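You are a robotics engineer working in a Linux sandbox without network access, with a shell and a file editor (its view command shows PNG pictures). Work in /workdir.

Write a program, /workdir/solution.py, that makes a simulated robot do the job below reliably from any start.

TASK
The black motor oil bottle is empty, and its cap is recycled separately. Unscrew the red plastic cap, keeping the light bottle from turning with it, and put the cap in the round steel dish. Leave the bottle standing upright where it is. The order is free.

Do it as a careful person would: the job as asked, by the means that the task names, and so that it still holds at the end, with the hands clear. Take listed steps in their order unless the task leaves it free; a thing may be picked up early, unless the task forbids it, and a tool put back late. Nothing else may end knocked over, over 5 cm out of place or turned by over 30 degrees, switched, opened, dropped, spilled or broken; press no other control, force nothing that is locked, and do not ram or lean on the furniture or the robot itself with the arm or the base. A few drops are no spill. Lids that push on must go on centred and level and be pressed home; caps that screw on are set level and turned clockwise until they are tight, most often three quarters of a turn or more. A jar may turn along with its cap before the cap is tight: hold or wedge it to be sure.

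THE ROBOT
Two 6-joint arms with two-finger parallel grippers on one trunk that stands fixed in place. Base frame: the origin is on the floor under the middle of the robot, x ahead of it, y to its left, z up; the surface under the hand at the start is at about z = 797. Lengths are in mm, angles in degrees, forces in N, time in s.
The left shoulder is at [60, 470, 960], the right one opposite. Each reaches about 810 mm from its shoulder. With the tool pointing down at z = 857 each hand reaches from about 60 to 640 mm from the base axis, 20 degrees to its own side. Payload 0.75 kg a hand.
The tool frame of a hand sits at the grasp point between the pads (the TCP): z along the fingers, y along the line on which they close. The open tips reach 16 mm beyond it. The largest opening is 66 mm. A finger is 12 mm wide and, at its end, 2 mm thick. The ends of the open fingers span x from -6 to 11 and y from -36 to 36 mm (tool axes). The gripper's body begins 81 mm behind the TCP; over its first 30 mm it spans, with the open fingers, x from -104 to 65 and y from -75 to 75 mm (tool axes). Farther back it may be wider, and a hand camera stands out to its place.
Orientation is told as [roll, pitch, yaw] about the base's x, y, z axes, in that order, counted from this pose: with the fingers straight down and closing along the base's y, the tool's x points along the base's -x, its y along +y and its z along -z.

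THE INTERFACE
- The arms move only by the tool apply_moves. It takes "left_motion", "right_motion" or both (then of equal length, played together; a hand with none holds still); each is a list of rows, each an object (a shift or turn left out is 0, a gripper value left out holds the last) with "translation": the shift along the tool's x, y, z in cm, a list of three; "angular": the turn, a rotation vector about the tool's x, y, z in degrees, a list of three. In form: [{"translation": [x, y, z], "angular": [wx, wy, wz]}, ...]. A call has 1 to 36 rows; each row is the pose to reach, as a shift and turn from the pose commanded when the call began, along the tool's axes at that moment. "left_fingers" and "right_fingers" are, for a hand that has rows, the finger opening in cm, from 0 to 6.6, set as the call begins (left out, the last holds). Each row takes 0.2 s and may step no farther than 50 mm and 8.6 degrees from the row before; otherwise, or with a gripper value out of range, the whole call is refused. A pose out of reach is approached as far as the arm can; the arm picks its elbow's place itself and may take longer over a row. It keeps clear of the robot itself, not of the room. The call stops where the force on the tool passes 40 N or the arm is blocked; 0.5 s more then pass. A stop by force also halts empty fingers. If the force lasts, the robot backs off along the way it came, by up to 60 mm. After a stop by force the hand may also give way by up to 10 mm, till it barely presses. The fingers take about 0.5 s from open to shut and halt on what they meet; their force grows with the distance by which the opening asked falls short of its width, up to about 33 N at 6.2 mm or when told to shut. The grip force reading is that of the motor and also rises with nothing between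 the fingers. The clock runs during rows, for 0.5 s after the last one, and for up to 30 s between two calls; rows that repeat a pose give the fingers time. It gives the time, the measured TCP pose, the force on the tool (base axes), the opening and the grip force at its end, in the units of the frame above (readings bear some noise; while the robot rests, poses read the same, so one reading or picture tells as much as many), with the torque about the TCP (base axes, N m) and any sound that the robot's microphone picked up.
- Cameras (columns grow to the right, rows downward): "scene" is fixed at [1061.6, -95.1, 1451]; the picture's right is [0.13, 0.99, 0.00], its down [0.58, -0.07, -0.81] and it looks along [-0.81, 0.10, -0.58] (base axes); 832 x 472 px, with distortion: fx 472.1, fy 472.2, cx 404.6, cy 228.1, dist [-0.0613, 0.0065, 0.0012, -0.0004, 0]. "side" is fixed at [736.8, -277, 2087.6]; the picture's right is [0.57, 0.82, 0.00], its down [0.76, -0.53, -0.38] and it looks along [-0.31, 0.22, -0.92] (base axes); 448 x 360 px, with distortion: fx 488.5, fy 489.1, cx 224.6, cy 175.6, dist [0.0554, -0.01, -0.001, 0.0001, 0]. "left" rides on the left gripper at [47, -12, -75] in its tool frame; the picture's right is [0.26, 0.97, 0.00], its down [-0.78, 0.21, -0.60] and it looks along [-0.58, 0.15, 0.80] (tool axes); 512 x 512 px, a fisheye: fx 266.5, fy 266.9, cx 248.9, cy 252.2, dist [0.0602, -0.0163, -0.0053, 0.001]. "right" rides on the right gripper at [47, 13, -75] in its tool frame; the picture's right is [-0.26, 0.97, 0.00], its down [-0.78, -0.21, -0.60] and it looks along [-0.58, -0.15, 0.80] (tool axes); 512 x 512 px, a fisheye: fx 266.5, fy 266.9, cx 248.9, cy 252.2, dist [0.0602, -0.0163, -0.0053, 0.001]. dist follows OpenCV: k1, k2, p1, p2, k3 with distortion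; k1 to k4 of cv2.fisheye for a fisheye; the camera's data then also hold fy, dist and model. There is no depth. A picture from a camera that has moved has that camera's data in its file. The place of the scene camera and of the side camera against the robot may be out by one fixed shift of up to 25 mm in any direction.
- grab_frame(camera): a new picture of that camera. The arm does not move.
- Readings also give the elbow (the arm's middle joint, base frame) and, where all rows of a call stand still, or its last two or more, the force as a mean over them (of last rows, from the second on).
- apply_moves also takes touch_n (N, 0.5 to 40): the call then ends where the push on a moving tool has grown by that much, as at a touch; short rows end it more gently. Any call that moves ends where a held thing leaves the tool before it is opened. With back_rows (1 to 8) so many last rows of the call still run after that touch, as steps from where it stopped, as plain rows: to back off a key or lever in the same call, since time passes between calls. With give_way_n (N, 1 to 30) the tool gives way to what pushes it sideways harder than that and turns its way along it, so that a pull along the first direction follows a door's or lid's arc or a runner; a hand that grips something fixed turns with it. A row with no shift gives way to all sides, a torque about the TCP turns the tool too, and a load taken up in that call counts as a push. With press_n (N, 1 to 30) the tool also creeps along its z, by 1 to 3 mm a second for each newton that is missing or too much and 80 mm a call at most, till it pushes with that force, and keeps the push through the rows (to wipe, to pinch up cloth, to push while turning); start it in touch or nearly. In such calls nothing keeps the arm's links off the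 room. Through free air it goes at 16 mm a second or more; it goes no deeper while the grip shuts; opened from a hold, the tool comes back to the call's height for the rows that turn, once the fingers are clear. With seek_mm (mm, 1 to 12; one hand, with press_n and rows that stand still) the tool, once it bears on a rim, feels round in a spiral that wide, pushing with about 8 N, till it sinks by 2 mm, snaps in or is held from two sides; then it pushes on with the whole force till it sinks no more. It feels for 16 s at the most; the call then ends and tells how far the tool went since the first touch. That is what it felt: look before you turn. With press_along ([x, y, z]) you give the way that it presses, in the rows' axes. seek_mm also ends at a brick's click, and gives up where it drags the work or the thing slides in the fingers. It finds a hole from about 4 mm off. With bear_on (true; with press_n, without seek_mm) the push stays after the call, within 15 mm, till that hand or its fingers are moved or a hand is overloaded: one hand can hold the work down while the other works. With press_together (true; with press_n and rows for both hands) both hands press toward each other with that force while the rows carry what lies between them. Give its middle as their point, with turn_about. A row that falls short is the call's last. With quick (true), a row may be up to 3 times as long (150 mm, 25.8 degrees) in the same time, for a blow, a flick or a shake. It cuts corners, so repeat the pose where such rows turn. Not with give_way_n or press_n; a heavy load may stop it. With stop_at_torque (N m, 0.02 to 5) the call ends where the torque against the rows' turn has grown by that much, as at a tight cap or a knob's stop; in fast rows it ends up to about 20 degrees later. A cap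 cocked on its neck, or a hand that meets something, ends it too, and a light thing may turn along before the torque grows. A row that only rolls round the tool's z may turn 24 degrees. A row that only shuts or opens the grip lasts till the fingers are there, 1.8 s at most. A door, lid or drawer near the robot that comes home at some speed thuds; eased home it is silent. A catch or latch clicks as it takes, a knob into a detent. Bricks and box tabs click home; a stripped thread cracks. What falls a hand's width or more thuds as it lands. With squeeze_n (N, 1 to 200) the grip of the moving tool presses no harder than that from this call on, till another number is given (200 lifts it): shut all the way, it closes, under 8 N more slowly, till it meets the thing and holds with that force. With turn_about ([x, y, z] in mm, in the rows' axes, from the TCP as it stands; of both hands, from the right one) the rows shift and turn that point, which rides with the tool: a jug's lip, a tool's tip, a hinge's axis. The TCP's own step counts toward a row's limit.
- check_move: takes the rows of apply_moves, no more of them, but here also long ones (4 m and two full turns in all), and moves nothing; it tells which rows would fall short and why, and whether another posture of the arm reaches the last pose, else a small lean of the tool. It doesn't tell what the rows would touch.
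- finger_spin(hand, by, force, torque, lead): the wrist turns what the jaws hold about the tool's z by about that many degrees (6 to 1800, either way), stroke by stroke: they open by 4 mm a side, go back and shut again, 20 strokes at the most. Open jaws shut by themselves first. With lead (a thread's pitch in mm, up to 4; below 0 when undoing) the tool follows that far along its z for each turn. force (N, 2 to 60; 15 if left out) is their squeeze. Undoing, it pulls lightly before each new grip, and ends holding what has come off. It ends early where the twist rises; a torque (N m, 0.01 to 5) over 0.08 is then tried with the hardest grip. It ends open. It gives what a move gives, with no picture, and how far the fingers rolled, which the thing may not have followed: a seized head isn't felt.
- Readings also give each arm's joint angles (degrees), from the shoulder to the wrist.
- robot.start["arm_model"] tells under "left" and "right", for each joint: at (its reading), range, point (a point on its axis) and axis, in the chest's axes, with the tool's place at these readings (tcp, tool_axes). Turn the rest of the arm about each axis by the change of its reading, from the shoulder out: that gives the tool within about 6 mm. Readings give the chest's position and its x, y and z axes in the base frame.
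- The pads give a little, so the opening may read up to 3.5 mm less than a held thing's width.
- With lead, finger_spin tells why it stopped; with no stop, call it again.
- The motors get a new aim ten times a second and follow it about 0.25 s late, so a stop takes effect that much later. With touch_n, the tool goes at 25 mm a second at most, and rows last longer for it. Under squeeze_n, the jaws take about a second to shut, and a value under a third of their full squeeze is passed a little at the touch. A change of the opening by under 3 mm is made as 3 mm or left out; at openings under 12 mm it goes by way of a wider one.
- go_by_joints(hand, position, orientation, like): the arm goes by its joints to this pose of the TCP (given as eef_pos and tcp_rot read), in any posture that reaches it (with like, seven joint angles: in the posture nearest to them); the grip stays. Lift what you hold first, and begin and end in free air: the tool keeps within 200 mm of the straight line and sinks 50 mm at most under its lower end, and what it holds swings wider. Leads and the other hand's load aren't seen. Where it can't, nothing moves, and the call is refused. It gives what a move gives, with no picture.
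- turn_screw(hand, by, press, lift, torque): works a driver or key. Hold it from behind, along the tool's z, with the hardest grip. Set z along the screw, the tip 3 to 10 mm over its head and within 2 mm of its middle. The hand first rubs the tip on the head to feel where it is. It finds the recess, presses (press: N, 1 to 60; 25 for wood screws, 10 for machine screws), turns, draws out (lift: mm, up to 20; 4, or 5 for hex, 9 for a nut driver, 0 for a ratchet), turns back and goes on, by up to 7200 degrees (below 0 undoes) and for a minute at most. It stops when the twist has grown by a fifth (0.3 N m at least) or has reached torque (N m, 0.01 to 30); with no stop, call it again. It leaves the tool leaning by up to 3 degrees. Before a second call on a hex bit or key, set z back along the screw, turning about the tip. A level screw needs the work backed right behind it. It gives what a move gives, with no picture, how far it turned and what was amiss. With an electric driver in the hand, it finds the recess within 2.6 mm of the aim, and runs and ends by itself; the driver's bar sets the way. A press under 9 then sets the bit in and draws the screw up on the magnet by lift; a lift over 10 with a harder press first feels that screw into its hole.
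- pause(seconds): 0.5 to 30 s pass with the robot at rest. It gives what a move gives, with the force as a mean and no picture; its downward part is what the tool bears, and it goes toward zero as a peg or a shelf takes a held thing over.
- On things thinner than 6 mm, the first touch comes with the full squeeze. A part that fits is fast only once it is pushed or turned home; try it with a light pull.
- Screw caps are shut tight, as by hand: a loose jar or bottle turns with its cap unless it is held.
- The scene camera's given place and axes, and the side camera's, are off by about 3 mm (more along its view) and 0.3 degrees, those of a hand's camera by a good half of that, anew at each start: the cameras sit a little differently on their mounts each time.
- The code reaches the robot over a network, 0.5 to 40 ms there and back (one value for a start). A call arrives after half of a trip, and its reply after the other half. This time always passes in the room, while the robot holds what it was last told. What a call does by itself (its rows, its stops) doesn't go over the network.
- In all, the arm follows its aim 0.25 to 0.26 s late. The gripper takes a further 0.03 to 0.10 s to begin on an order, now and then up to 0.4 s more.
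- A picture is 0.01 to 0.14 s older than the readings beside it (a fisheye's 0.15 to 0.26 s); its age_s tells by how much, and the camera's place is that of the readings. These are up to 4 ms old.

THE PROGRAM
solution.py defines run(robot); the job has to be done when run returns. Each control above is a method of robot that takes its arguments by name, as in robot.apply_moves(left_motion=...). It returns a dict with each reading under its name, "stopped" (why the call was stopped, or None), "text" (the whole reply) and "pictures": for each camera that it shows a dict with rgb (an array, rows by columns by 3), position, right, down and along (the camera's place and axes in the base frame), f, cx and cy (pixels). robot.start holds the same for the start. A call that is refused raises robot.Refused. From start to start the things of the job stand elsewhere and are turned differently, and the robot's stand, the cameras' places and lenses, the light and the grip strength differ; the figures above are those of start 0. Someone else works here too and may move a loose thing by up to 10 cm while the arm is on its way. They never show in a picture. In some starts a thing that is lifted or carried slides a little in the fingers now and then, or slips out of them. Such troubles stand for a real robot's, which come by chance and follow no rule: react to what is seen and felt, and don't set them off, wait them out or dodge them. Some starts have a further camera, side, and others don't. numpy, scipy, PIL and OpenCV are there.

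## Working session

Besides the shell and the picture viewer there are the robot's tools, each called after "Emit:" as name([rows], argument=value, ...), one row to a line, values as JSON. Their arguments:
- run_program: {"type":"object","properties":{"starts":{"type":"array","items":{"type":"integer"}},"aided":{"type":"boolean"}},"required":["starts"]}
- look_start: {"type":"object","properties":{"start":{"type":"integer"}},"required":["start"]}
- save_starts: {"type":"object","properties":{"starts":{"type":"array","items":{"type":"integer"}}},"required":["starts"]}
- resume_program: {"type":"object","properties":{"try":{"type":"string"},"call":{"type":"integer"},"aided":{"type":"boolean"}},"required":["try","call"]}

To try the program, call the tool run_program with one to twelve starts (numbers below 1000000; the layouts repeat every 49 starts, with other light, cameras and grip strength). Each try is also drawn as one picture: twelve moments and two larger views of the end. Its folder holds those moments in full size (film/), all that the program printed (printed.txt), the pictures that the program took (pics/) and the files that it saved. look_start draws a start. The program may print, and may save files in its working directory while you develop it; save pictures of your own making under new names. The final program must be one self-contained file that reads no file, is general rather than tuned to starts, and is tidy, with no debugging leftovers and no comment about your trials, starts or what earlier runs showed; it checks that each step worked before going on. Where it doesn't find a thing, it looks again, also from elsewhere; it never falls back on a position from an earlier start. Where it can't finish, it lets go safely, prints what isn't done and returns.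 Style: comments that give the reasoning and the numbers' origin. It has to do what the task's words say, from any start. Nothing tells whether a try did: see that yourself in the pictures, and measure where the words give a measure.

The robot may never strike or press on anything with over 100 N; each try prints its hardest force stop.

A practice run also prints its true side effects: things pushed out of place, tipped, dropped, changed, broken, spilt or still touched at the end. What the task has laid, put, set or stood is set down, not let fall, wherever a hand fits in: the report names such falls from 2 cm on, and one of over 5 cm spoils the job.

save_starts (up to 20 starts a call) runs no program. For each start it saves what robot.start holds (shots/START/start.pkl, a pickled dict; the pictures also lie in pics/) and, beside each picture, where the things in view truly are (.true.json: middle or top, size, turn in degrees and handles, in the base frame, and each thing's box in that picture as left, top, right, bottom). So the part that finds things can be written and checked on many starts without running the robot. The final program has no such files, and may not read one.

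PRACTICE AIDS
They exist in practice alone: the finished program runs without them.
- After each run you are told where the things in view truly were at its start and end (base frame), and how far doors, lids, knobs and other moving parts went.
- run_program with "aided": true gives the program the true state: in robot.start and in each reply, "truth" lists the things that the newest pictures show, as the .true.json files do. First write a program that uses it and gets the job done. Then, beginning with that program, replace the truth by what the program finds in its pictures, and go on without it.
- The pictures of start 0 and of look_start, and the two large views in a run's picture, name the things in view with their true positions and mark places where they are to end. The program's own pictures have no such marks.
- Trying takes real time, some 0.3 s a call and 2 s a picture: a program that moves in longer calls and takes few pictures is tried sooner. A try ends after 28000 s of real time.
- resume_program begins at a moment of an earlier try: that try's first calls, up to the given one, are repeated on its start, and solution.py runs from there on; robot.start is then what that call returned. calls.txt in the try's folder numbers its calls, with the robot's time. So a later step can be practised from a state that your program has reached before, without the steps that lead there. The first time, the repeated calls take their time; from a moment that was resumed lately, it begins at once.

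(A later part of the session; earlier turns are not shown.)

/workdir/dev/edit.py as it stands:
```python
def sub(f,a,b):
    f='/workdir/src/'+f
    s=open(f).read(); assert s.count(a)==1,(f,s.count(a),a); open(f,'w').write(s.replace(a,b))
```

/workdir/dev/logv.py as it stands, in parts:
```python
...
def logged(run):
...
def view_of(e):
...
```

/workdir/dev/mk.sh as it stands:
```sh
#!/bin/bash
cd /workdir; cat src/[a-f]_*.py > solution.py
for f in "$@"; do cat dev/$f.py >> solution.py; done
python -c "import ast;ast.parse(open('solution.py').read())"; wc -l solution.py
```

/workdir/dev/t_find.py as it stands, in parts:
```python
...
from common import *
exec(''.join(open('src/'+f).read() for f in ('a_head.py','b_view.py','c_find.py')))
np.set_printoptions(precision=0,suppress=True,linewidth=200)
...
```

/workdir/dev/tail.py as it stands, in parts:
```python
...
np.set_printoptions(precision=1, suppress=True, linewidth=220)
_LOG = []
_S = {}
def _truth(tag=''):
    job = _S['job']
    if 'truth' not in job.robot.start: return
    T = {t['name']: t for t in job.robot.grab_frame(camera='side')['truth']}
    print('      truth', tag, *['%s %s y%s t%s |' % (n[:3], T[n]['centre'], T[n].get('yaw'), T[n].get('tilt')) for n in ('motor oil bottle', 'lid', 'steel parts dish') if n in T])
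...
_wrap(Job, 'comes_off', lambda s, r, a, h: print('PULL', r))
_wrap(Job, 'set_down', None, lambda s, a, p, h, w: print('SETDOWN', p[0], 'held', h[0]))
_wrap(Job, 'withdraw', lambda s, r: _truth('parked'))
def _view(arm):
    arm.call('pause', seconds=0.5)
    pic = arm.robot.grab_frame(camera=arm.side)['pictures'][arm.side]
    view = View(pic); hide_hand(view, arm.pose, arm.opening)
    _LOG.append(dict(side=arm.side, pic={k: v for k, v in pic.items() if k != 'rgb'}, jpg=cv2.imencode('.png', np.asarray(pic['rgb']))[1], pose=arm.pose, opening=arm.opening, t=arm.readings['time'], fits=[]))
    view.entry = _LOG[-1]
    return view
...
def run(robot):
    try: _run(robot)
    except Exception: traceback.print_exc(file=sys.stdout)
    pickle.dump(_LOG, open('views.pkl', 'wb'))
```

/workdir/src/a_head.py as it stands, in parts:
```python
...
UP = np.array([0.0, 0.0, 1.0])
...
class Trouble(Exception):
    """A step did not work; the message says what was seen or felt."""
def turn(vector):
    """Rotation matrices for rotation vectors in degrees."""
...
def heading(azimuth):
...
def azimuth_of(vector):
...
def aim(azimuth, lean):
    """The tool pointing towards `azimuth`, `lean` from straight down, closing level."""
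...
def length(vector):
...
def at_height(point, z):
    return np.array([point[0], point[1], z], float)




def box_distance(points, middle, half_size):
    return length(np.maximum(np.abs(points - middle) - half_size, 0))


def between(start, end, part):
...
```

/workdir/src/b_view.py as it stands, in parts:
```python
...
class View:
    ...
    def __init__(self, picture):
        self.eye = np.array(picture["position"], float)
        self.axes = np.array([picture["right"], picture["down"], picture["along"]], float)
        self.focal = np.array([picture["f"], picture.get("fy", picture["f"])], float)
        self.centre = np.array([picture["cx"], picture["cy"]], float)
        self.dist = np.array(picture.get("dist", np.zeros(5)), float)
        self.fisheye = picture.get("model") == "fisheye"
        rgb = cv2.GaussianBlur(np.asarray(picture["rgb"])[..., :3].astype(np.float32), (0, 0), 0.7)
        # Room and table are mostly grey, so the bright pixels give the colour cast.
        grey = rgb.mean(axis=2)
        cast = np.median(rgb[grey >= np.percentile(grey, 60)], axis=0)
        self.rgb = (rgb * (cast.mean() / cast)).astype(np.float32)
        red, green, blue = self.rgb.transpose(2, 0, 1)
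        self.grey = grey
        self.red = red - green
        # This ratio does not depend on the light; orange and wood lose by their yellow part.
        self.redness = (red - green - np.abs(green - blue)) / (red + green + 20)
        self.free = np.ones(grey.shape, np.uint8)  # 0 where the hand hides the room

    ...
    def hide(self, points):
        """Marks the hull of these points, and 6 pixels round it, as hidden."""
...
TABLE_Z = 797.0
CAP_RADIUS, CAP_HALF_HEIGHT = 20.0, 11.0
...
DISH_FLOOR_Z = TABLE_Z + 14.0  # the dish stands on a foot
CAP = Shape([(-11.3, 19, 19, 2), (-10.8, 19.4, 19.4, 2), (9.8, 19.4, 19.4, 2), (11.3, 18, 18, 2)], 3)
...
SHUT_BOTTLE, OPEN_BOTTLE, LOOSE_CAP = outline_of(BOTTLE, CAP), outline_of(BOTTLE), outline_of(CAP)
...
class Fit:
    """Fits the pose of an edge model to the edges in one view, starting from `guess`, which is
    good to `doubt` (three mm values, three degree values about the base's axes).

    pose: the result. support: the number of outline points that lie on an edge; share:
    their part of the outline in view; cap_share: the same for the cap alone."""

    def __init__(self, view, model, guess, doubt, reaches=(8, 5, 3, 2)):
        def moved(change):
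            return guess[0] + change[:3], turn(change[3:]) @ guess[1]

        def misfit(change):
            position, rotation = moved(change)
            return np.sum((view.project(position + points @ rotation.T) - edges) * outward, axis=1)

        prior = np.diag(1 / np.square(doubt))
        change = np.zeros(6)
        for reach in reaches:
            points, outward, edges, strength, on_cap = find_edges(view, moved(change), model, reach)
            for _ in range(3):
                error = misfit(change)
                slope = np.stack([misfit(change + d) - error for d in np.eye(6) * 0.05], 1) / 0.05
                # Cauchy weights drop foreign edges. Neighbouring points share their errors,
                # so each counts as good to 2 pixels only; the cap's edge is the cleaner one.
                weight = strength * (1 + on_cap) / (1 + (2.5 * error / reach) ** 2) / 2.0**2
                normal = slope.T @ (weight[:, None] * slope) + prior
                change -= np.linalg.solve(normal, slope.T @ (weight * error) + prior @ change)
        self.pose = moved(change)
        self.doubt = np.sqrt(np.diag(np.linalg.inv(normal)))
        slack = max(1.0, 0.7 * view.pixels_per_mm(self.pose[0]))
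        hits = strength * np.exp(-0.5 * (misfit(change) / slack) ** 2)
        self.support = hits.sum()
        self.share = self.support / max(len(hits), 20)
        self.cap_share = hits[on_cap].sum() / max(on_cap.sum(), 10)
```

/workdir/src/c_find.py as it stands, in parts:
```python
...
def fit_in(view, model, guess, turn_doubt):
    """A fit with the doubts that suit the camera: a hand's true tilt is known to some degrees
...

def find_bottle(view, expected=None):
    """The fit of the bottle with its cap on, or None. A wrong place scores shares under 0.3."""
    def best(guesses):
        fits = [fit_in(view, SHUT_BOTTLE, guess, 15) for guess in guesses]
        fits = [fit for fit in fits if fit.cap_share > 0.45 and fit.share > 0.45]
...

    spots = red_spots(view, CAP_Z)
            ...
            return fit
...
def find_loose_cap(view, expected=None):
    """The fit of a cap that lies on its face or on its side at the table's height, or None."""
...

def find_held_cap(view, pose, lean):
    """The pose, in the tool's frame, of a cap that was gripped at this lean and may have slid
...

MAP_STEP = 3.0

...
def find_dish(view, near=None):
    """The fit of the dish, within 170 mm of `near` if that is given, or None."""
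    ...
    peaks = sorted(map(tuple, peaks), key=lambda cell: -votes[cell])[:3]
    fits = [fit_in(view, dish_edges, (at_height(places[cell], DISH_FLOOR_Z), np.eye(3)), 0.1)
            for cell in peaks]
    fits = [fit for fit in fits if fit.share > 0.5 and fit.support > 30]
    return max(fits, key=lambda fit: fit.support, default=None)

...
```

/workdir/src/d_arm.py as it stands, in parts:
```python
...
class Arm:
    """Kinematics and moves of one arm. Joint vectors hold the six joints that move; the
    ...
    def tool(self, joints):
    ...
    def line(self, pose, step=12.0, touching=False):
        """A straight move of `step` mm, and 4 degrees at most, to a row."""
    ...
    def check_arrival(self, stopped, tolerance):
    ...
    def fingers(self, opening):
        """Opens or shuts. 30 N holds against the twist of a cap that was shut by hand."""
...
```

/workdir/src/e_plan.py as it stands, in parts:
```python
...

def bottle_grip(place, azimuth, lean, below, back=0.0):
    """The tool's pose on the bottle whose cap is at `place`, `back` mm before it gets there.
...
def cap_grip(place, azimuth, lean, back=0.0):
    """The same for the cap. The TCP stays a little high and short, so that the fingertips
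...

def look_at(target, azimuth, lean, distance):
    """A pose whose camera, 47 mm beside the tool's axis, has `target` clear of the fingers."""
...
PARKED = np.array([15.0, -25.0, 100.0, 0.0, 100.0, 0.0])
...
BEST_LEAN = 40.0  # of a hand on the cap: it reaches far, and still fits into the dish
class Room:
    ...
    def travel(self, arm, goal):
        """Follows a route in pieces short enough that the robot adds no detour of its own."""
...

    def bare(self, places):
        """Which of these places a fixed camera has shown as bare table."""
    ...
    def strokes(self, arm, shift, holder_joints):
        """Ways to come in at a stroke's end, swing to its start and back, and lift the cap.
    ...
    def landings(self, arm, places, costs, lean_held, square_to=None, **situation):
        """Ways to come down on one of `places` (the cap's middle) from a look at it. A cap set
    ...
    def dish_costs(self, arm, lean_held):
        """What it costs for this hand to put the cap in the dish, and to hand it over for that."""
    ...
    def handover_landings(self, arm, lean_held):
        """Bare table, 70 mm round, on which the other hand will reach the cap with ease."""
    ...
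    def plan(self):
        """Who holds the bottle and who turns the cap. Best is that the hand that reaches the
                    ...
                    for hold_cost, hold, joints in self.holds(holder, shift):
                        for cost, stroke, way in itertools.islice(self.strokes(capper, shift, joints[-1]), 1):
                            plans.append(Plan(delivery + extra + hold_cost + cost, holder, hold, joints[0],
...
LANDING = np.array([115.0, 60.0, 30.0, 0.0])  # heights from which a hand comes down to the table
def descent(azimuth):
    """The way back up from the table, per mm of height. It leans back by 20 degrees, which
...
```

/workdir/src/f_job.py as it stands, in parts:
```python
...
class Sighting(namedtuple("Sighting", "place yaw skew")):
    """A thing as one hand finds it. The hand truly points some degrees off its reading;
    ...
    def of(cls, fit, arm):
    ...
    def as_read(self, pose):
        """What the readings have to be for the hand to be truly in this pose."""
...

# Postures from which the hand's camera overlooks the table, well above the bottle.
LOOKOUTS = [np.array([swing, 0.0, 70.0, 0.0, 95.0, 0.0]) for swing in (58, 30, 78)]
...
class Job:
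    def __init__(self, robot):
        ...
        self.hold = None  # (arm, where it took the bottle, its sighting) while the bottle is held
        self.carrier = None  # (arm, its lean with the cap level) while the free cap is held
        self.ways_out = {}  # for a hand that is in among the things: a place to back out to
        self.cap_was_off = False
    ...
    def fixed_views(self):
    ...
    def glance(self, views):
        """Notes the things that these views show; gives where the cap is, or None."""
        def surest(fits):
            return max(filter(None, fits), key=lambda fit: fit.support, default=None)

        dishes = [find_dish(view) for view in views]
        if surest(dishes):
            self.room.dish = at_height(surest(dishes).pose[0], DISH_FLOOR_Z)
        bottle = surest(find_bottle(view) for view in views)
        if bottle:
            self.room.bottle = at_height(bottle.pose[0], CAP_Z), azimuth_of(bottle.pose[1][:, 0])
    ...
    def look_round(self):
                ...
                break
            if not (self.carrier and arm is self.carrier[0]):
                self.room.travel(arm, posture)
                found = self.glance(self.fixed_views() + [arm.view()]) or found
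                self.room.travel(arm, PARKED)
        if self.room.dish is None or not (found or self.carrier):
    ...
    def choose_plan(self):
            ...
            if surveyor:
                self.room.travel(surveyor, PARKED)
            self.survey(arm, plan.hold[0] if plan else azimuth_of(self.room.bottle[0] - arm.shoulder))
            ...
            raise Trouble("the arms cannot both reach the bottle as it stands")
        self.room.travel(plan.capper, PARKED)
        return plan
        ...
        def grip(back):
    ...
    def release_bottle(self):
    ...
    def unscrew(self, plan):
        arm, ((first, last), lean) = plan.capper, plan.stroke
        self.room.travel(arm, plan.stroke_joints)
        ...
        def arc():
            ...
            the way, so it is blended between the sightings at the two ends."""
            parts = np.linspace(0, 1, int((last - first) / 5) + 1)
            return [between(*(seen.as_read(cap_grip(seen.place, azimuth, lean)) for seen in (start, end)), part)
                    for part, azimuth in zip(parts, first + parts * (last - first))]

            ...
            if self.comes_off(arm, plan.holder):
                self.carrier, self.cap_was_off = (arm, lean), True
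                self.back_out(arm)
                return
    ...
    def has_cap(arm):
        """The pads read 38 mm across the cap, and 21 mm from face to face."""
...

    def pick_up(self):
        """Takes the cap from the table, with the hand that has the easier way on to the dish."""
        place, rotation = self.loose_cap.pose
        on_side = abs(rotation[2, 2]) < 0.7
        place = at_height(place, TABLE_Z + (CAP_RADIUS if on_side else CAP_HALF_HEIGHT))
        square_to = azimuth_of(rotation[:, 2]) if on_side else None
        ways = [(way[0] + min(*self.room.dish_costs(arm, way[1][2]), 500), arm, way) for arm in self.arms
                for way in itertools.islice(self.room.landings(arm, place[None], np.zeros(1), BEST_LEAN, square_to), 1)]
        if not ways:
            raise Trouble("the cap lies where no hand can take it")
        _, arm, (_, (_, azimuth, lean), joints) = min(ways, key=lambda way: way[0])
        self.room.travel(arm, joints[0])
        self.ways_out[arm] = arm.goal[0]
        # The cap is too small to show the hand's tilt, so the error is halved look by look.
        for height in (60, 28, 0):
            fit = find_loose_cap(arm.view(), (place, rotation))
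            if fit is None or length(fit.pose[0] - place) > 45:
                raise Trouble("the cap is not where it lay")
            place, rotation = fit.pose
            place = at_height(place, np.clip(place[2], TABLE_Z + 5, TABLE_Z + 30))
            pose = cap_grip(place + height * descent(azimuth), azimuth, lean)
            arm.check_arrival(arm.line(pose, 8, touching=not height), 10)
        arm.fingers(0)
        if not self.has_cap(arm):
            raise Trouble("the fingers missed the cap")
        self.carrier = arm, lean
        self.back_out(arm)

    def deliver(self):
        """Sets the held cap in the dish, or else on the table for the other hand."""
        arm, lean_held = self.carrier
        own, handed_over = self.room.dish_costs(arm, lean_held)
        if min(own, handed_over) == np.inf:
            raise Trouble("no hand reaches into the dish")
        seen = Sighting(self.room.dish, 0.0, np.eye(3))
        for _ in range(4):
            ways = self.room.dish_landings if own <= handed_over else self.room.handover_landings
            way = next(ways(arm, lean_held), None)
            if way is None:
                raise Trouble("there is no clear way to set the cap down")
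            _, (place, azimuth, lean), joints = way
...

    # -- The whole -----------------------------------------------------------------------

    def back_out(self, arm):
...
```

View /tmp/v/a.png

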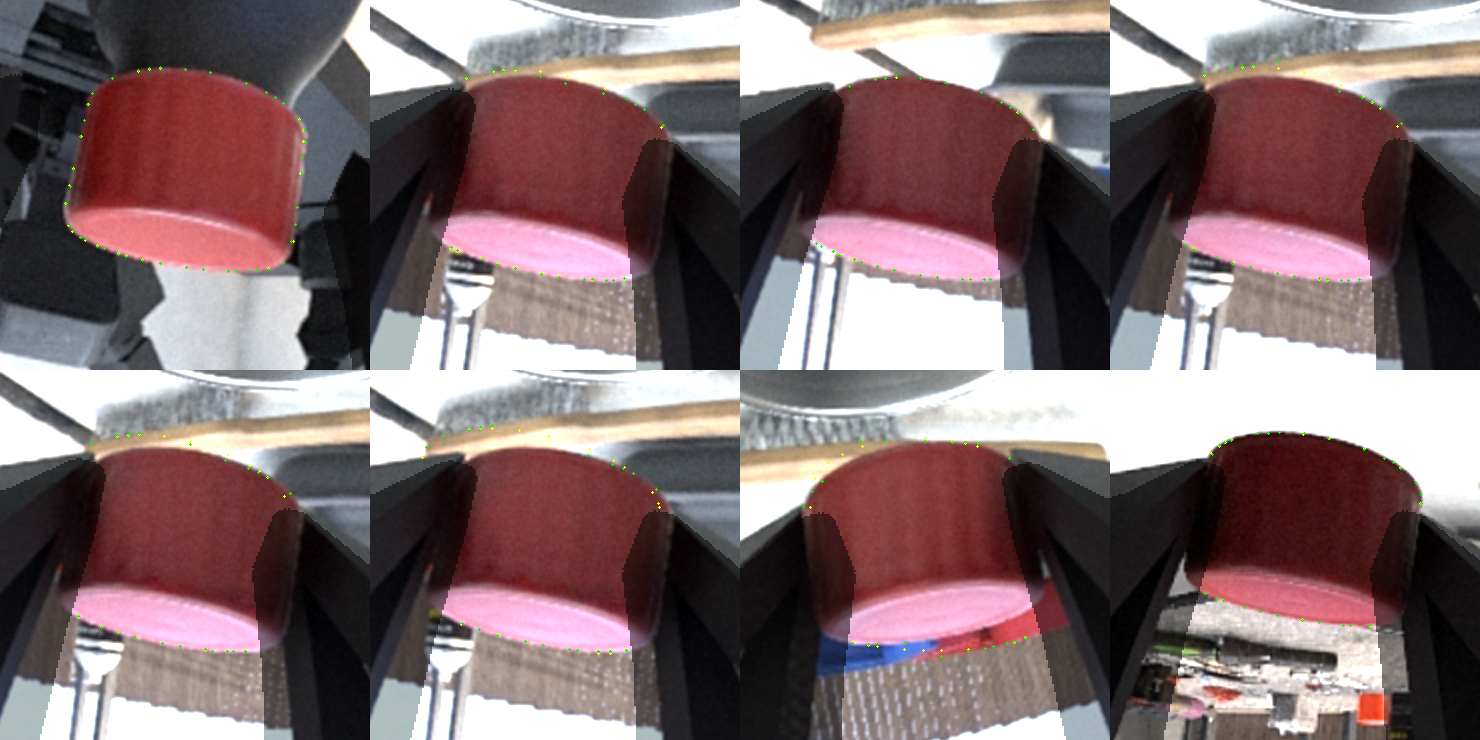

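```bash
cd /workdir; python - <<'E'
exec(open('/workdir/dev/edit.py').read())
sub('b_view.py','''        self.red = red - green
        # This ratio does not depend on the light; orange and wood lose by their yellow part.
''','''        # Orange and wood lose by their yellow part; the ratio does not depend on the light.
        self.red = np.maximum(red - green - np.maximum(green - blue, 0), 0)
''')
sub('b_view.py','''    good to `doubt` (three mm values, three degree values about the base's axes).
''','''    good to `doubt` (three mm values along the columns of `axes`, three degree values about them).
''')
sub('b_view.py','''doubt, reaches=(8, 5, 3, 2)):
        def moved(change):
            return guess[0] + change[:3], turn(change[3:]) @ guess[1]
''','''doubt, reaches, axes=np.eye(3)):
        def moved(change):
            return guess[0] + axes @ change[:3], turn(axes @ change[3:]) @ guess[1]
''')
sub('b_view.py','''        self.doubt = np.sqrt(np.diag(np.linalg.inv(normal)))
''','')
s=open('src/c_find.py').read()
a=s.index('def find_held_cap'); b=s.index('MAP_STEP = 3.0')
s=s[:a]+'''def find_held_cap(view, tool, held):
    """The cap's pose in the tool's frame; it may have slid and tipped between the pads since it
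    was at `held`. The cap is then masked, as it hides part of the room."""
    guess = tool[0] + tool[1] @ held[0], tool[1] @ held[1]
    fit = Fit(view, LOOSE_CAP, guess, (6, 1.5, 6, 2, 12, 2), (30, 20, 12, 8, 5, 3), tool[1])
    place, rotation = fit.pose if fit.share > 0.7 else guess
    view.hide(place + CAP.points.reshape(-1, 3) @ rotation.T)
    return seen_from(tool, (place, rotation))


'''+s[b:]
open('src/c_find.py','w').write(s)
sub('c_find.py','''    fits = [fit_in(view, dish_edges, (at_height(places[cell], DISH_FLOOR_Z), np.eye(3)), 0.1)
            for cell in peaks]
''','''    guesses = [at_height(places[cell], DISH_FLOOR_Z) for cell in peaks]
    if near is not None:
        # From near by, part of the dish may be out of the picture, which draws the peak aside.
        guesses = [guess + step for guess in guesses + [near]
                   for step in [0, *12 * heading(np.arange(0, 360, 60))]]
    fits = [fit_in(view, dish_edges, (guess, np.eye(3)), 0.1) for guess in guesses]
''')
sub('a_head.py','''    return np.array([point[0], point[1], z], float)




''','''    return np.array([point[0], point[1], z], float)


def seen_from(frame, pose):
    """The pose in the axes of `frame`, which is a pose too."""
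    return (pose[0] - frame[0]) @ frame[1], frame[1].T @ pose[1]


''')
sub('e_plan.py','''def look_at(''','''def tip_depth(lean):
    """How far the fingertips (16 mm beyond the TCP, 11 mm to its side) lie under the TCP."""
    return 16 * np.cos(np.radians(lean)) + 11 * np.sin(np.radians(lean))


def table_grip(foot, azimuth, lean):
    """The pose on a cap that rests at `foot`: the last 16 mm of the pads take it, with the
    fingertips 2 mm clear of the table."""
    reach = 8 * np.sin(np.radians(lean)) * heading(azimuth)
    return foot + (tip_depth(lean) + 2) * UP - reach, aim(azimuth, lean)


def look_at(''')
sub('e_plan.py','''    def bare(self, places):''','''    def park(self, arm):
        if np.abs(arm.joints - PARKED).max() > 3:
            self.travel(arm, PARKED)

    def bare(self, places):''')
s=open('src/f_job.py').read()
s=s.replace('self.room.travel(arm, PARKED)','self.room.park(arm)').replace('self.room.travel(surveyor, PARKED)','self.room.park(surveyor)').replace('self.room.travel(plan.capper, PARKED)','self.room.park(plan.capper)')
a=s.index('    def pick_up(self)'); b=s.index('    # -- The whole')
s=s[:a]+'''    def pick_up(self):
        """Takes the cap from the table, with the hand that has the easier way on to the dish."""
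        lying = self.loose_cap.pose
        on_side = abs(lying[1][2, 2]) < 0.7
        half_height = CAP_RADIUS if on_side else CAP_HALF_HEIGHT
        square_to = azimuth_of(lying[1][:, 2]) if on_side else None
        place = at_height(lying[0], TABLE_Z + half_height)
        ways = [(cost + min(*self.room.dish_costs(arm, grip[2]), 500), arm, grip, joints)
                for arm in self.arms for cost, grip, joints
                in first(self.room.landings(arm, place[None], np.zeros(1), BEST_LEAN, square_to))]
        if not ways:
            raise Trouble("the cap lies where no hand can take it")
        _, arm, (_, azimuth, lean), joints = min(ways, key=lambda way: way[0])
        self.room.travel(arm, joints[0])
        self.ways_out[arm] = arm.goal[0]
        for height in (55, 20, 0):
            fit = find_loose_cap(arm.view(), lying)
            if fit is None or length(fit.pose[0] - lying[0]) > 45:
                raise Trouble("the cap is not where it lay")
            lying = fit.pose
            seen = Sighting(lying[0], 0, np.eye(3)) if on_side else Sighting.of(fit, arm)
            foot = at_height(seen.place, np.clip(seen.place[2] - half_height, TABLE_Z - 15, TABLE_Z + 25))
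            pose = seen.as_read(table_grip(foot + height * descent(azimuth), azimuth, lean))
            arm.check_arrival(arm.line(pose, 8 if height else 3, touching=not height), 10)
        # Fingers that bear on the table do not shut, so a lag is given back first.
        lag = arm.pose[0][2] - pose[0][2]
        if lag > 2:
            arm.line((pose[0] + lag * UP, pose[1]), touching=True)
        arm.fingers(0)
        if not self.has_cap(arm):
            raise Trouble("the fingers missed the cap")
        self.carried = Carried(arm, lean, seen_from(arm.pose, lying))
        self.back_out(arm)

    def hover(self, landings):
        """Brings the cap over the best of these landings; gives that, and the hand's view."""
        arm, lean_held, held = self.carried
        way = next(landings(arm, lean_held), None)
        if way is None and self.hold:
            holder = self.hold[0]
            self.release_bottle()
            self.room.park(holder)
            return self.hover(landings)
        if way is None:
            raise Trouble("there is no clear way to set the cap down")
        self.room.travel(arm, way[2][0])
        view = arm.view()
        self.carried = Carried(arm, lean_held, find_held_cap(view, arm.pose, held))
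        return way[1], view

    def deliver(self):
        """Sets the held cap in the dish, or else on the table for the other hand."""
        arm = self.carried.arm
        own, handed_over = self.room.dish_costs(arm, self.carried.lean)
        if min(own, handed_over) == np.inf:
            raise Trouble("no hand reaches into the dish")
        if handed_over < own:
            return self.set_down(*self.hover(self.room.handover_landings)[0])
        # The landing is planned anew until the dish is found about where the plan had it.
        for tolerance in (8, 12, 16, 20):
            (place, azimuth, lean), view = self.hover(self.room.dish_landings)
            fit = find_dish(view, self.room.dish)
            if fit:
                seen = Sighting.of(fit, arm).place
            elif fit := surest(map(find_dish, self.fixed_views())):
                seen = at_height(fit.pose[0], DISH_FLOOR_Z)  # coarser, but there are 40 mm to spare
            else:
                raise Trouble("the dish is not to be seen")
            change = seen - self.room.dish
            self.room.dish = at_height(seen, DISH_FLOOR_Z)
            if length(change[:2]) < tolerance:
                return self.set_down(place + np.clip(change, -20, 20), azimuth, lean)
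        raise Trouble("the dish does not stay in one place")

    def set_down(self, place, azimuth, lean):
        """Lowers the cap on `place` till the soft arm lags behind its command: that is the touch."""
        arm, _, held = self.carried
        rotation, way_up = aim(azimuth, lean), descent(azimuth)
        offset, level = rotation @ held[0], min(abs((rotation @ held[1])[2, 2]), 1)
        cap_depth = CAP_HALF_HEIGHT * level + CAP_RADIUS * np.sqrt(1 - level**2) - offset[2]
        position = at_height(place - offset, place[2] - CAP_HALF_HEIGHT + max(cap_depth, tip_depth(lean)))
        self.ways_out[arm] = position + LANDING[0] * way_up
        arm.reach((position + 22 * way_up, rotation))
        for height in range(6, -16, -3):
            stopped = arm.line((position + height * UP, rotation), 4, touching=True)
            if height == 6:
                free_lag = min(arm.pose[0][2] - arm.goal[0][2], 2)
            if stopped or arm.pose[0][2] - arm.goal[0][2] - free_lag > 2.5:
                break
        if not self.has_cap(arm):
            raise Trouble("the cap has slipped out")
        if arm.pose[0][2] > position[2] + 15:
            raise Trouble("the hand met something on its way down")
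        self.carried = None
        arm.fingers(54)
        self.back_out(arm)

'''+s[b:]
s=s.replace('''                arm, lean_held = self.carrier
                for _, (place, azimuth, lean), joints in itertools.islice(self.room.handover_landings(arm, lean_held), 1):
                    self.room.travel(arm, joints[0])
                    held = find_held_cap(arm.view(), arm.pose, lean_held)
                    self.set_down(arm, (place, aim(azimuth, lean)), held, descent(azimuth))
''','''                self.set_down(*self.hover(self.room.handover_landings)[0])
''')
s=s.replace('''                self.carrier, self.cap_was_off = (arm, lean), True
''','''                held = seen_from(cap_grip(np.zeros(3), 0, lean), (np.zeros(3), np.eye(3)))
                self.carried, self.cap_was_off = Carried(arm, lean, held), True
''')
s=s.replace('''        self.carrier = None  # (arm, its lean with the cap level) while the free cap is held
''','''        self.carried = None  # while the free cap is held
''')
s=s.replace('self.carrier[0]','self.carried.arm').replace('self.carrier','self.carried')
s=s.replace('''# Postures from which''','''# A free cap in a hand: the arm, its lean at the grip, and the cap's pose in the tool's frame.
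Carried = namedtuple("Carried", "arm lean held")
# Postures from which''')
s=s.replace('''        def surest(fits):
            return max(filter(None, fits), key=lambda fit: fit.support, default=None)

''','')
s=s.replace('''        bottle = surest(find_bottle(view) for view in views)
''','''        if self.carried:
            return None
        bottle = surest(map(find_bottle, views))
''').replace("if not self.cap_was_off or self.carried:","if not self.cap_was_off:")
s=s.replace("arm, ((first, last), lean) = plan.capper, plan.stroke","arm, ((begin, last), lean) = plan.capper, plan.stroke").replace("last - first","last - begin").replace("zip(parts, first +","zip(parts, begin +")
open('src/f_job.py','w').write(s)
sub('c_find.py','''def find_bottle(view''','''def surest(fits):
    return max(filter(None, fits), key=lambda fit: fit.support, default=None)


def find_bottle(view''')
sub('c_find.py','''    fits = [fit for fit in fits if fit.share > 0.5 and fit.support > 30]
    return max(fits, key=lambda fit: fit.support, default=None)''','''    return surest(fit for fit in fits if fit.share > 0.5 and fit.support > 30)''')
sub('e_plan.py','''def bottle_grip(''','''def first(items):
    """The first of the items, if there is any, to loop over."""
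    return itertools.islice(items, 1)


def bottle_grip(''')
sub('e_plan.py','itertools.islice(self.strokes(capper, shift, joints[-1]), 1)','first(self.strokes(capper, shift, joints[-1]))')
s=open('/workdir/dev/tail.py').read()
s=s.replace("lambda s, a, p, h, w: print('SETDOWN', p[0], 'held', h[0]))","lambda s, p, a, l: print('SETDOWN', p, 'az %.0f lean %.0f' % (a, l), 'held', s.carried.held[0]))")
open('/workdir/dev/tail.py','w').write(s)
E
cat > /tmp/t1.py <<'E'
exec(open('/workdir/dev/logv.py').read())
import time
for run,idx in (('011_start13',(14,15,17,22,24,25,26)),('011_start8',(21,)),('011_start6',(14,)),('009_start0',(20,23,28))):
  L=logged(run)
  for i in idx:
    e=L[i]
    v=view_of(e); pose=p,R=e['pose']
    held = seen_from(cap_grip(np.zeros(3), 0, 40), (np.zeros(3), np.eye(3)))
    h=find_held_cap(v,pose,held)
    t=time.time(); d=find_dish(v,e['fits'][0][1][0]) if e['fits'] else None
    print(run,i,h[0],h[1][:,2]*100,d and (d.pose[0],np.degrees(d.pose[1][:2,2]),'%.2f'%d.share),'%.2fs'%(time.time()-t))
E
python /tmp/t1.py; python dev/t_find.py b; dev/mk.sh tail
```

```text
011_start13 14 [ 0.2 -0.9  1.7] [-64.   -0.5 -76.8] (array([635.3,  30.1, 805.6]), array([4.5, 1.3]), '0.77') 0.27s
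011_start13 15 [-0.1 -0.3  2.6] [-63.2  -0.9 -77.5] (array([637.4,  32.7, 805.5]), array([3.6, 1.9]), '0.79') 0.26s
011_start13 17 [ 0.5 -0.8  1.4] [-64.6  -0.8 -76.3] (array([635.2,  30. , 805.3]), array([4.4, 1.3]), '0.78') 0.25s
011_start13 22 [-0.2 -0.9  2.5] [-63.   -1.3 -77.6] (array([637.5,  31.9, 805.9]), array([3.4, 1.9]), '0.81') 0.25s
011_start13 24 [-0.4 -0.6  2.1] [-63.9  -1.6 -76.9] (array([637.7,  31.8, 806. ]), array([3.4, 1.8]), '0.81') 0.25s
011_start13 25 [ 0.2 -0.6  1.3] [-64.2  -0.7 -76.6] (array([635. ,  30.2, 805.3]), array([4. , 1.6]), '0.80') 0.25s
011_start13 26 [ 0.2 -0.7  1.8] [-63.9  -0.9 -76.9] (array([635.2,  30. , 805.8]), array([3.8, 1.9]), '0.81') 0.25s
011_start8 21 [ 2.   0.6 -0.6] [-57.3  -2.9 -81.9] (array([ 683.2, -104.9,  809.5]), array([0.9, 0.7]), '0.72') 0.24s
011_start6 14 [ 2.3 -0.6  6.4] [-70.9   0.  -70.5] None 0.00s
009_start0 20 [3.1 1.5 5.5] [-60.6  -0.4 -79.5] (array([579.1, -18.9, 813.2]), array([ 0.7, -1.4]), '0.81') 0.24s
009_start0 23 [ 7.   1.5 10.2] [-57.   -0.2 -82.2] (array([579.4, -10.1, 808.9]), array([ 1.6, -1.1]), '0.69') 0.24s
009_start0 28 [7.3 2.  9.1] [-64.4  -1.4 -76.5] (array([580.8,  -7.9, 807.2]), array([ 1.5, -1.4]), '0.70') 0.25s
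 0 |  -10   -3   13 y   1 s0.75 0.98 123  |  -14   -5   -3 y   0 s0.88 0.99 139  |    1    6    1 y   4 s0.83 0.92  75  | -                                  0.4s
 1 |  -12   -3   10 y  -0 s0.83 0.98 127  |  -10   -5    1 y   1 s0.92 0.99 143  |  -15   -9    5 y  -3 s0.71 0.91 108  |    5   21   -1 y   1 s0.74 0.61  78  0.5s
 2 |   -5    5    8 y  -0 s0.80 0.98 124  |    0    8   -1 y   0 s0.78 0.98 116  |    1   -8    0 y  -3 s0.71 0.94  87  | -                                  0.4s
 3 |  -12   -7    9 y   1 s0.78 0.99 119  |   -9   -4    3 y  -0 s0.91 0.98 135  | -                                  | -                                  0.3s
 4 |  -11   -8    6 y   0 s0.81 0.97 125  |   -7   -6    5 y  -0 s0.94 0.99 146  | -                                  | -                                  0.3s
 5 |   -8  -12    4 y   1 s0.77 0.96 123  |   -5   -5    4 y  -3 s0.75 0.99 107  |  -16  -13    6 y  -3 s0.85 0.93 129  |   -0  -14   -7 y   1 s0.91 0.92 141  0.5s
 6 |    5   -1    3 y  -1 s0.93 0.96 153  |   -9    1   -2 y   1 s0.82 0.98 126  |  -10   -9    8 y   0 s0.77 0.93 115  | -                                  0.6s
 7 |  -13    9    7 y  -0 s0.95 0.98 145  |  -11   -4    2 y  -1 s0.67 0.96  98  | -                                  | -                                  0.3s
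 8 |  -15    1    8 y  -0 s0.83 0.98 127  |   -5   -2    5 y   0 s0.96 0.99 147  |  -11   -6   -5 y   1 s0.95 0.96  91  | -                                  0.6s
 9 |  -11  -14    1 y   1 s0.68 0.99 105  |   -4  -10    4 y   1 s0.77 0.99 120  |   -2   -7    3 y   4 s0.72 0.85  97  |   -5  -10   -7 y  -2 s0.81 0.62 116  0.5s
10 |  -11    4   13 y  -0 s0.98 0.98 159  |  -12    2   -0 y  -2 s0.81 0.97 119  |    9    8    0 y  -3 s0.94 0.96 100  | -                                  0.4s
11 |   -7    0    4 y  -0 s0.85 0.97 129  |   -8    8    2 y   2 s0.83 0.99 123  |    5    3   -1 y  -3 s0.94 0.95 151  | -                                  0.6s
12 |  -13   -9    6 y  -0 s0.89 0.97 132  |   -8    2   -3 y  -2 s0.79 0.98 117  |   -7  -11   -3 y  -5 s0.94 0.94 104  | -                                  0.5s
13 |  -11   -3    8 y  -3 s0.80 0.96 120  |   -4    2    5 y   0 s0.67 0.94 105  |  -15    3    4 y  -1 s0.83 0.91 119  |    4  -10   -0 y  -0 s0.77 0.94 113  0.7s
14 |    5    1    7 y   1 s0.70 0.98 112  |    8   -2    4 y  -1 s0.87 0.95 132  | -                                  | -                                  0.3s
15 |   -4    3   -0 y  -0 s0.98 0.99 158  |   -0   -1   -8 y   0 s0.83 0.98 125  |    5   -1    6 y   2 s0.78 0.96  88  | -                                  0.4s
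16 |    9   -9    7 y  -0 s0.96 0.98 157  |    2   -0    3 y  -1 s0.94 0.98 146  |   -9   -1   -8 y   3 s0.88 0.95 120  | -                                  0.6s
17 |   -2    8    7 y   1 s0.81 0.94 118  |  -11    8    4 y   0 s0.94 0.98 145  |    9   11   -2 y   1 s0.93 0.94 147  | -                                  0.6s
18 |   -1    6    6 y  -1 s0.89 0.97 135  |    3    4    1 y  -1 s0.71 0.95 107  |   10    6    2 y  -0 s0.95 0.97  90  | -                                  0.4s
19 |   -5   -2   10 y   0 s0.96 0.97 151  |   -7   -5    0 y   1 s0.75 0.98 110  |    1    4  -11 y   1 s0.86 0.90 100  | -                                  0.6s
20 |    0   -9    5 y  -1 s0.77 0.96 121  |    6   -5   -3 y  -2 s0.87 0.97 135  | -                                  | -                                  0.4s
21 |    5   -5   14 y  -1 s0.91 0.98 157  |    3   -5    1 y   1 s0.78 0.99 118  | -                                  | -                                  0.3s
22 |    3   -2    8 y   0 s0.96 0.95 157  |    4    3   -6 y   1 s0.93 0.96 144  |    3   10   -5 y   3 s0.78 0.94 121  | -                                  0.7s
23 |   11   -2   13 y  -0 s0.98 0.98 167  |   -1   -1   -2 y   1 s0.92 0.98 146  |    5    6    1 y   2 s0.83 0.93 130  | -                                  0.4s
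24 |    2   -8    3 y  -1 s0.89 0.97 138  |    6   -7   -2 y  -1 s0.90 0.97 138  |   -2   17   -3 y   3 s0.91 0.96  71  | -                                  0.5s
25 |  -11   -4    8 y  -1 s0.82 0.98 127  |   -4   -4    5 y   0 s0.93 0.99 141  |    3   -1    6 y   2 s0.67 0.91  79  |   14   -7  -10 y  -1 s0.86 0.77  83  0.6s
26 |  -17    5    9 y  -0 s0.74 0.99 113  |  -10    4   -1 y  -1 s0.78 0.98 123  | -                                  |  -10   -0   -2 y   3 s0.71 0.92  99  0.5s
27 |  -15    8    5 y   0 s0.81 0.99 126  |   -7   -1    7 y   1 s0.77 0.97 118  |   -0  -13    3 y  -2 s0.95 0.95  90  | -                                  0.4s
28 |  -21   10    7 y  -2 s0.79 0.97 127  |  -10   -2   -1 y   0 s0.80 0.97 123  | -                                  | -                                  0.3s
29 |   -2    6    9 y  -1 s0.73 0.98 126  |   -5    9   -1 y   1 s0.89 0.97 137  |    7   25  -12 y   5 s0.95 0.96  88  | -                                  0.4s
30 |   -4    7   10 y  -0 s0.90 0.98 147  |    1    7    4 y   0 s0.97 0.99  86  |   13   16   -6 y   2 s0.94 0.94  87  | -                                  0.4s
31 |    1   -5    4 y   1 s0.83 0.97 127  |    9    1    4 y   1 s0.95 0.99 145  | -                                  |   -9    4   11 y  -1 s0.74 0.58 104  0.4s
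32 |   -8    7    3 y   0 s0.89 0.98 135  |    3    6   -4 y  -0 s0.83 0.98 124  |    7   -6   -1 y  -3 s0.95 0.94 116  | -                                  0.4s
33 |   -8    3   10 y  -1 s0.82 0.98 133  |   -8    1   -2 y  -3 s0.90 0.96 137  | -                                  | -                                  0.3s
34 |  -14    3   10 y  -2 s0.65 0.98 109  |   -9    5    1 y   1 s0.94 0.98 146  | -                                  | -                                  0.3s
35 |   -4    1    5 y  -0 s0.70 0.97 109  |   -2    6   -2 y  -2 s0.71 0.98 107  |    4    4   -3 y   1 s0.78 0.93 121  | -                                  0.4s
1408 solution.py
```

```bash
cd /workdir; python - <<'E'
s=open('dev/tail.py').read()
s=s.replace("_LOG = []","""_LOG = []
import builtins
_TR = open('trace.txt', 'w')
def print(*a, **k):
    builtins.print(*a, file=_TR, flush=True)
    if isinstance(a[0], str) and a[0].endswith('.') and len(a) == 1: builtins.print(a[0][:150])""")
s=s.replace("    except Exception: traceback.print_exc(file=sys.stdout)","    except Exception: traceback.print_exc(file=sys.stdout); traceback.print_exc(file=_TR)")
s=s.replace("def _view(arm):","""_call = Arm.call
def _logged_call(arm, control, **k):
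    r = _call(arm, control, **k)
    if r: print('  STOP', arm.side, control, r)
    snd = {k: v for k, v in arm.readings.items() if 'sound' in k}
    if 'microphone' in arm.readings['text'] or 'sound' in arm.readings['text']: print('  SOUND', [l for l in arm.readings['text'].splitlines() if 'sound' in l or 'microphone' in l])
    return r
Arm.call = _logged_call
def _view(arm):""")
open('dev/tail.py','w').write(s)
E
dev/mk.sh tail
```

```text
1421 solution.py
```

Emit:
run_program(starts=[6,1,2,3,4,5,7,9,10,11,12,14], aided=true)

```text
start 6: the program ran to its end; ended at 173 s after 143 calls; force stops 0; side effects: none; picture: runs/012_start6/film.png
truly, at the start (base frame, mm): motor oil bottle middle [270.0, 195.0, 908.0], turned -82.0 degrees; lid middle [270.0, 195.0, 1012.0], turned -83.0 degrees; steel parts dish middle [554.0, -156.0, 818.0], turned -9.0 degrees
truly, at the end (base frame, mm): motor oil bottle middle [271.0, 195.0, 909.0], turned -82.0 degrees; lid middle [558.0, -155.0, 822.0], turned -174.0 degrees; steel parts dish middle [554.0, -156.0, 818.0], turned -9.0 degrees
truly, parts that move: lockout tail cap turns from 0 (shut) to 90 (open) degrees: 0 at the start, 0 to 0 on the way, 0 at the end
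The cap lies in the dish.

start 1: the program ran to its end; ended at 165 s after 151 calls; force stops 0; side effects: none; picture: runs/012_start1/film.png
truly, at the start (base frame, mm): motor oil bottle middle [358.0, 149.0, 908.0], turned -73.0 degrees; lid middle [358.0, 149.0, 1012.0], turned -73.0 degrees; steel parts dish middle [601.0, -95.0, 818.0], turned -113.0 degrees; sponge middle [610.0, 180.0, 813.0]
truly, at the end (base frame, mm): motor oil bottle middle [361.0, 146.0, 909.0], turned -73.0 degrees; lid middle [601.0, -98.0, 822.0], turned -134.0 degrees; steel parts dish middle [599.0, -97.0, 818.0], turned -109.0 degrees
truly, parts that move: lockout tail cap turns from 0 (shut) to 90 (open) degrees: 0 at the start, 0 to 0 on the way, 0 at the end
The cap lies in the dish.

start 2: the program ran to its end; ended at 162 s after 151 calls; force stops 1, the hardest at 40 N; side effects: none; picture: runs/012_start2/film.png
truly, at the start (base frame, mm): motor oil bottle middle [413.0, 87.0, 908.0], turned -175.0 degrees; lid middle [413.0, 87.0, 1012.0], turned -175.0 degrees; steel parts dish middle [598.0, -66.0, 818.0], turned 11.0 degrees
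truly, at the end (base frame, mm): motor oil bottle middle [412.0, 86.0, 909.0], turned -176.0 degrees; lid middle [597.0, -64.0, 822.0], turned 97.0 degrees; steel parts dish middle [599.0, -66.0, 818.0], turned 10.0 degrees
truly, parts that move: lockout tail cap turns from 0 (shut) to 90 (open) degrees: 0 at the start, 0 to 0 on the way, 0 at the end; flashlight button slides from 0 (shut) to 2 (open) mm: -0 at the start, -0 to -0 on the way, -0 at the end
The cap lies in the dish.

start 3: the program ran to its end; ended at 135 s after 115 calls; force stops 0; side effects: none; picture: runs/012_start3/film.png
truly, at the start (base frame, mm): motor oil bottle middle [363.0, 43.0, 908.0], turned -174.0 degrees; lid middle [363.0, 43.0, 1012.0], turned -174.0 degrees; steel parts dish middle [576.0, -47.0, 818.0], turned 153.0 degrees
truly, at the end (base frame, mm): motor oil bottle middle [367.0, 39.0, 908.0], turned -173.0 degrees; lid middle [576.0, -46.0, 822.0], turned 74.0 degrees; steel parts dish middle [576.0, -47.0, 818.0], turned 153.0 degrees
truly, parts that move: lockout tail cap turns from 0 (shut) to 90 (open) degrees: 0 at the start, 0 to 0 on the way, 0 at the end
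The cap lies in the dish.

start 4: the program ran to its end; ended at 164 s after 151 calls; force stops 0; side effects: none; picture: runs/012_start4/film.png
truly, at the start (base frame, mm): motor oil bottle middle [376.0, 97.0, 908.0], turned 70.0 degrees; lid middle [376.0, 97.0, 1012.0], turned 70.0 degrees; steel parts dish middle [646.0, -95.0, 818.0], turned -23.0 degrees
truly, at the end (base frame, mm): motor oil bottle middle [376.0, 96.0, 908.0], turned 71.0 degrees; lid middle [646.0, -95.0, 822.0], turned -35.0 degrees; steel parts dish middle [648.0, -96.0, 818.0], turned -25.0 degrees
truly, parts that move: lockout tail cap turns from 0 (shut) to 90 (open) degrees: 0 at the start, 0 to 0 on the way, 0 at the end
The cap lies in the dish.

start 5: the program ran to its end; ended at 170 s after 185 calls; force stops 0; side effects: none; picture: runs/012_start5/film.png
truly, at the start (base frame, mm): motor oil bottle middle [283.0, 77.0, 908.0], turned -62.0 degrees; lid middle [283.0, 77.0, 1012.0], turned -62.0 degrees; steel parts dish middle [569.0, -44.0, 818.0], turned 159.0 degrees
truly, at the end (base frame, mm): motor oil bottle middle [283.0, 77.0, 908.0], turned -62.0 degrees; lid middle [283.0, 77.0, 1012.0], turned -62.0 degrees; steel parts dish middle [569.0, -44.0, 818.0], turned 159.0 degrees
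Starting afresh: the bottle is not where it was.
Starting afresh: the bottle is not where it was.
Starting afresh: the bottle is not where it was.
Starting afresh: the bottle is not where it was.
Starting afresh: the bottle is not where it was.
Starting afresh: the bottle is not where it was.
Starting afresh: the bottle is not where it was.
Starting afresh: the bottle is not where it was.
Starting afresh: the bottle is not where it was.
Starting afresh: the bottle is not where it was.
Not done: the cap is still on the bottle.

start 7: the program ran to its end; ended at 163 s after 145 calls; force stops 0; side effects: none; picture: runs/012_start7/film.png
truly, at the start (base frame, mm): motor oil bottle middle [441.0, 56.0, 908.0], turned 105.0 degrees; lid middle [441.0, 56.0, 1012.0], turned 105.0 degrees; steel parts dish middle [599.0, -105.0, 818.0], turned 59.0 degrees
truly, at the end (base frame, mm): motor oil bottle middle [441.0, 50.0, 908.0], turned 105.0 degrees; lid middle [598.0, -109.0, 822.0], turned -1.0 degrees; steel parts dish middle [599.0, -105.0, 818.0], turned 59.0 degrees
The cap lies in the dish.

start 9: the program ran to its end; ended at 159 s after 144 calls; force stops 0; side effects: none; picture: runs/012_start9/film.png
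truly, at the start (base frame, mm): motor oil bottle middle [330.0, 78.0, 908.0], turned -49.0 degrees; lid middle [330.0, 78.0, 1012.0], turned -49.0 degrees; steel parts dish middle [590.0, -154.0, 818.0], turned -44.0 degrees; sponge middle [610.0, 80.0, 813.0]
truly, at the end (base frame, mm): motor oil bottle middle [330.0, 79.0, 908.0], turned -49.0 degrees; lid middle [589.0, -154.0, 822.0], turned -129.0 degrees; steel parts dish middle [589.0, -153.0, 818.0], turned -44.0 degrees
The cap lies in the dish.

start 10: the program ran to its end; ended at 172 s after 147 calls; force stops 0; side effects: none; picture: runs/012_start10/film.png
truly, at the start (base frame, mm): motor oil bottle middle [419.0, 116.0, 908.0], turned 37.0 degrees; lid middle [419.0, 116.0, 1012.0], turned 37.0 degrees; steel parts dish middle [663.0, -133.0, 818.0], turned -148.0 degrees
truly, at the end (base frame, mm): motor oil bottle middle [421.0, 118.0, 908.0], turned 36.0 degrees; lid middle [666.0, -126.0, 822.0], turned -45.0 degrees; steel parts dish middle [663.0, -133.0, 818.0], turned -148.0 degrees
truly, parts that move: lockout tail cap turns from 0 (shut) to 90 (open) degrees: 0 at the start, 0 to 0 on the way, 0 at the end
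The cap lies in the dish.

start 11: the program ran to its end; ended at 154 s after 127 calls; force stops 0; side effects: none; picture: runs/012_start11/film.png
truly, at the start (base frame, mm): motor oil bottle middle [532.0, 203.0, 908.0], turned -87.0 degrees; lid middle [532.0, 203.0, 1012.0], turned -87.0 degrees; steel parts dish middle [607.0, -112.0, 818.0], turned 10.0 degrees
truly, at the end (base frame, mm): motor oil bottle middle [528.0, 201.0, 908.0], turned -87.0 degrees; lid middle [605.0, -111.0, 822.0], turned -178.0 degrees; steel parts dish middle [606.0, -112.0, 818.0], turned 11.0 degrees
truly, parts that move: flashlight button slides from 0 (shut) to 2 (open) mm: -0 at the start, -0 to -0 on the way, -0 at the end; lockout tail cap turns from 0 (shut) to 90 (open) degrees: 0 at the start, 0 to 0 on the way, 0 at the end
The cap lies in the dish.

start 12: the program ran to its end; ended at 143 s after 129 calls; force stops 0; side effects: none; picture: runs/012_start12/film.png
truly, at the start (base frame, mm): motor oil bottle middle [474.0, 51.0, 908.0], turned 138.0 degrees; lid middle [474.0, 51.0, 1012.0], turned 138.0 degrees; steel parts dish middle [656.0, -195.0, 818.0], turned 17.0 degrees
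truly, at the end (base frame, mm): motor oil bottle middle [477.0, 51.0, 908.0], turned 138.0 degrees; lid middle [654.0, -197.0, 822.0], turned 50.0 degrees; steel parts dish middle [654.0, -196.0, 818.0], turned 20.0 degrees
truly, parts that move: lockout tail cap turns from 0 (shut) to 90 (open) degrees: 0 at the start, 0 to 0 on the way, 0 at the end
The cap lies in the dish.

start 14: the program ran to its end; ended at 135 s after 113 calls; force stops 0; side effects: none; picture: runs/012_start14/film.png
truly, at the start (base frame, mm): motor oil bottle middle [452.0, -9.0, 908.0], turned 0.0 degrees; lid middle [452.0, -9.0, 1012.0], turned 0.0 degrees; steel parts dish middle [639.0, -125.0, 818.0], turned 86.0 degrees
truly, at the end (base frame, mm): motor oil bottle middle [454.0, -14.0, 909.0], turned 0.0 degrees; lid middle [638.0, -126.0, 822.0], turned -106.0 degrees; steel parts dish middle [639.0, -125.0, 818.0], turned 86.0 degrees
truly, parts that move: lockout tail cap turns from 0 (shut) to 90 (open) degrees: 0 at the start, 0 to 0 on the way, 0 at the end
The cap lies in the dish.
```

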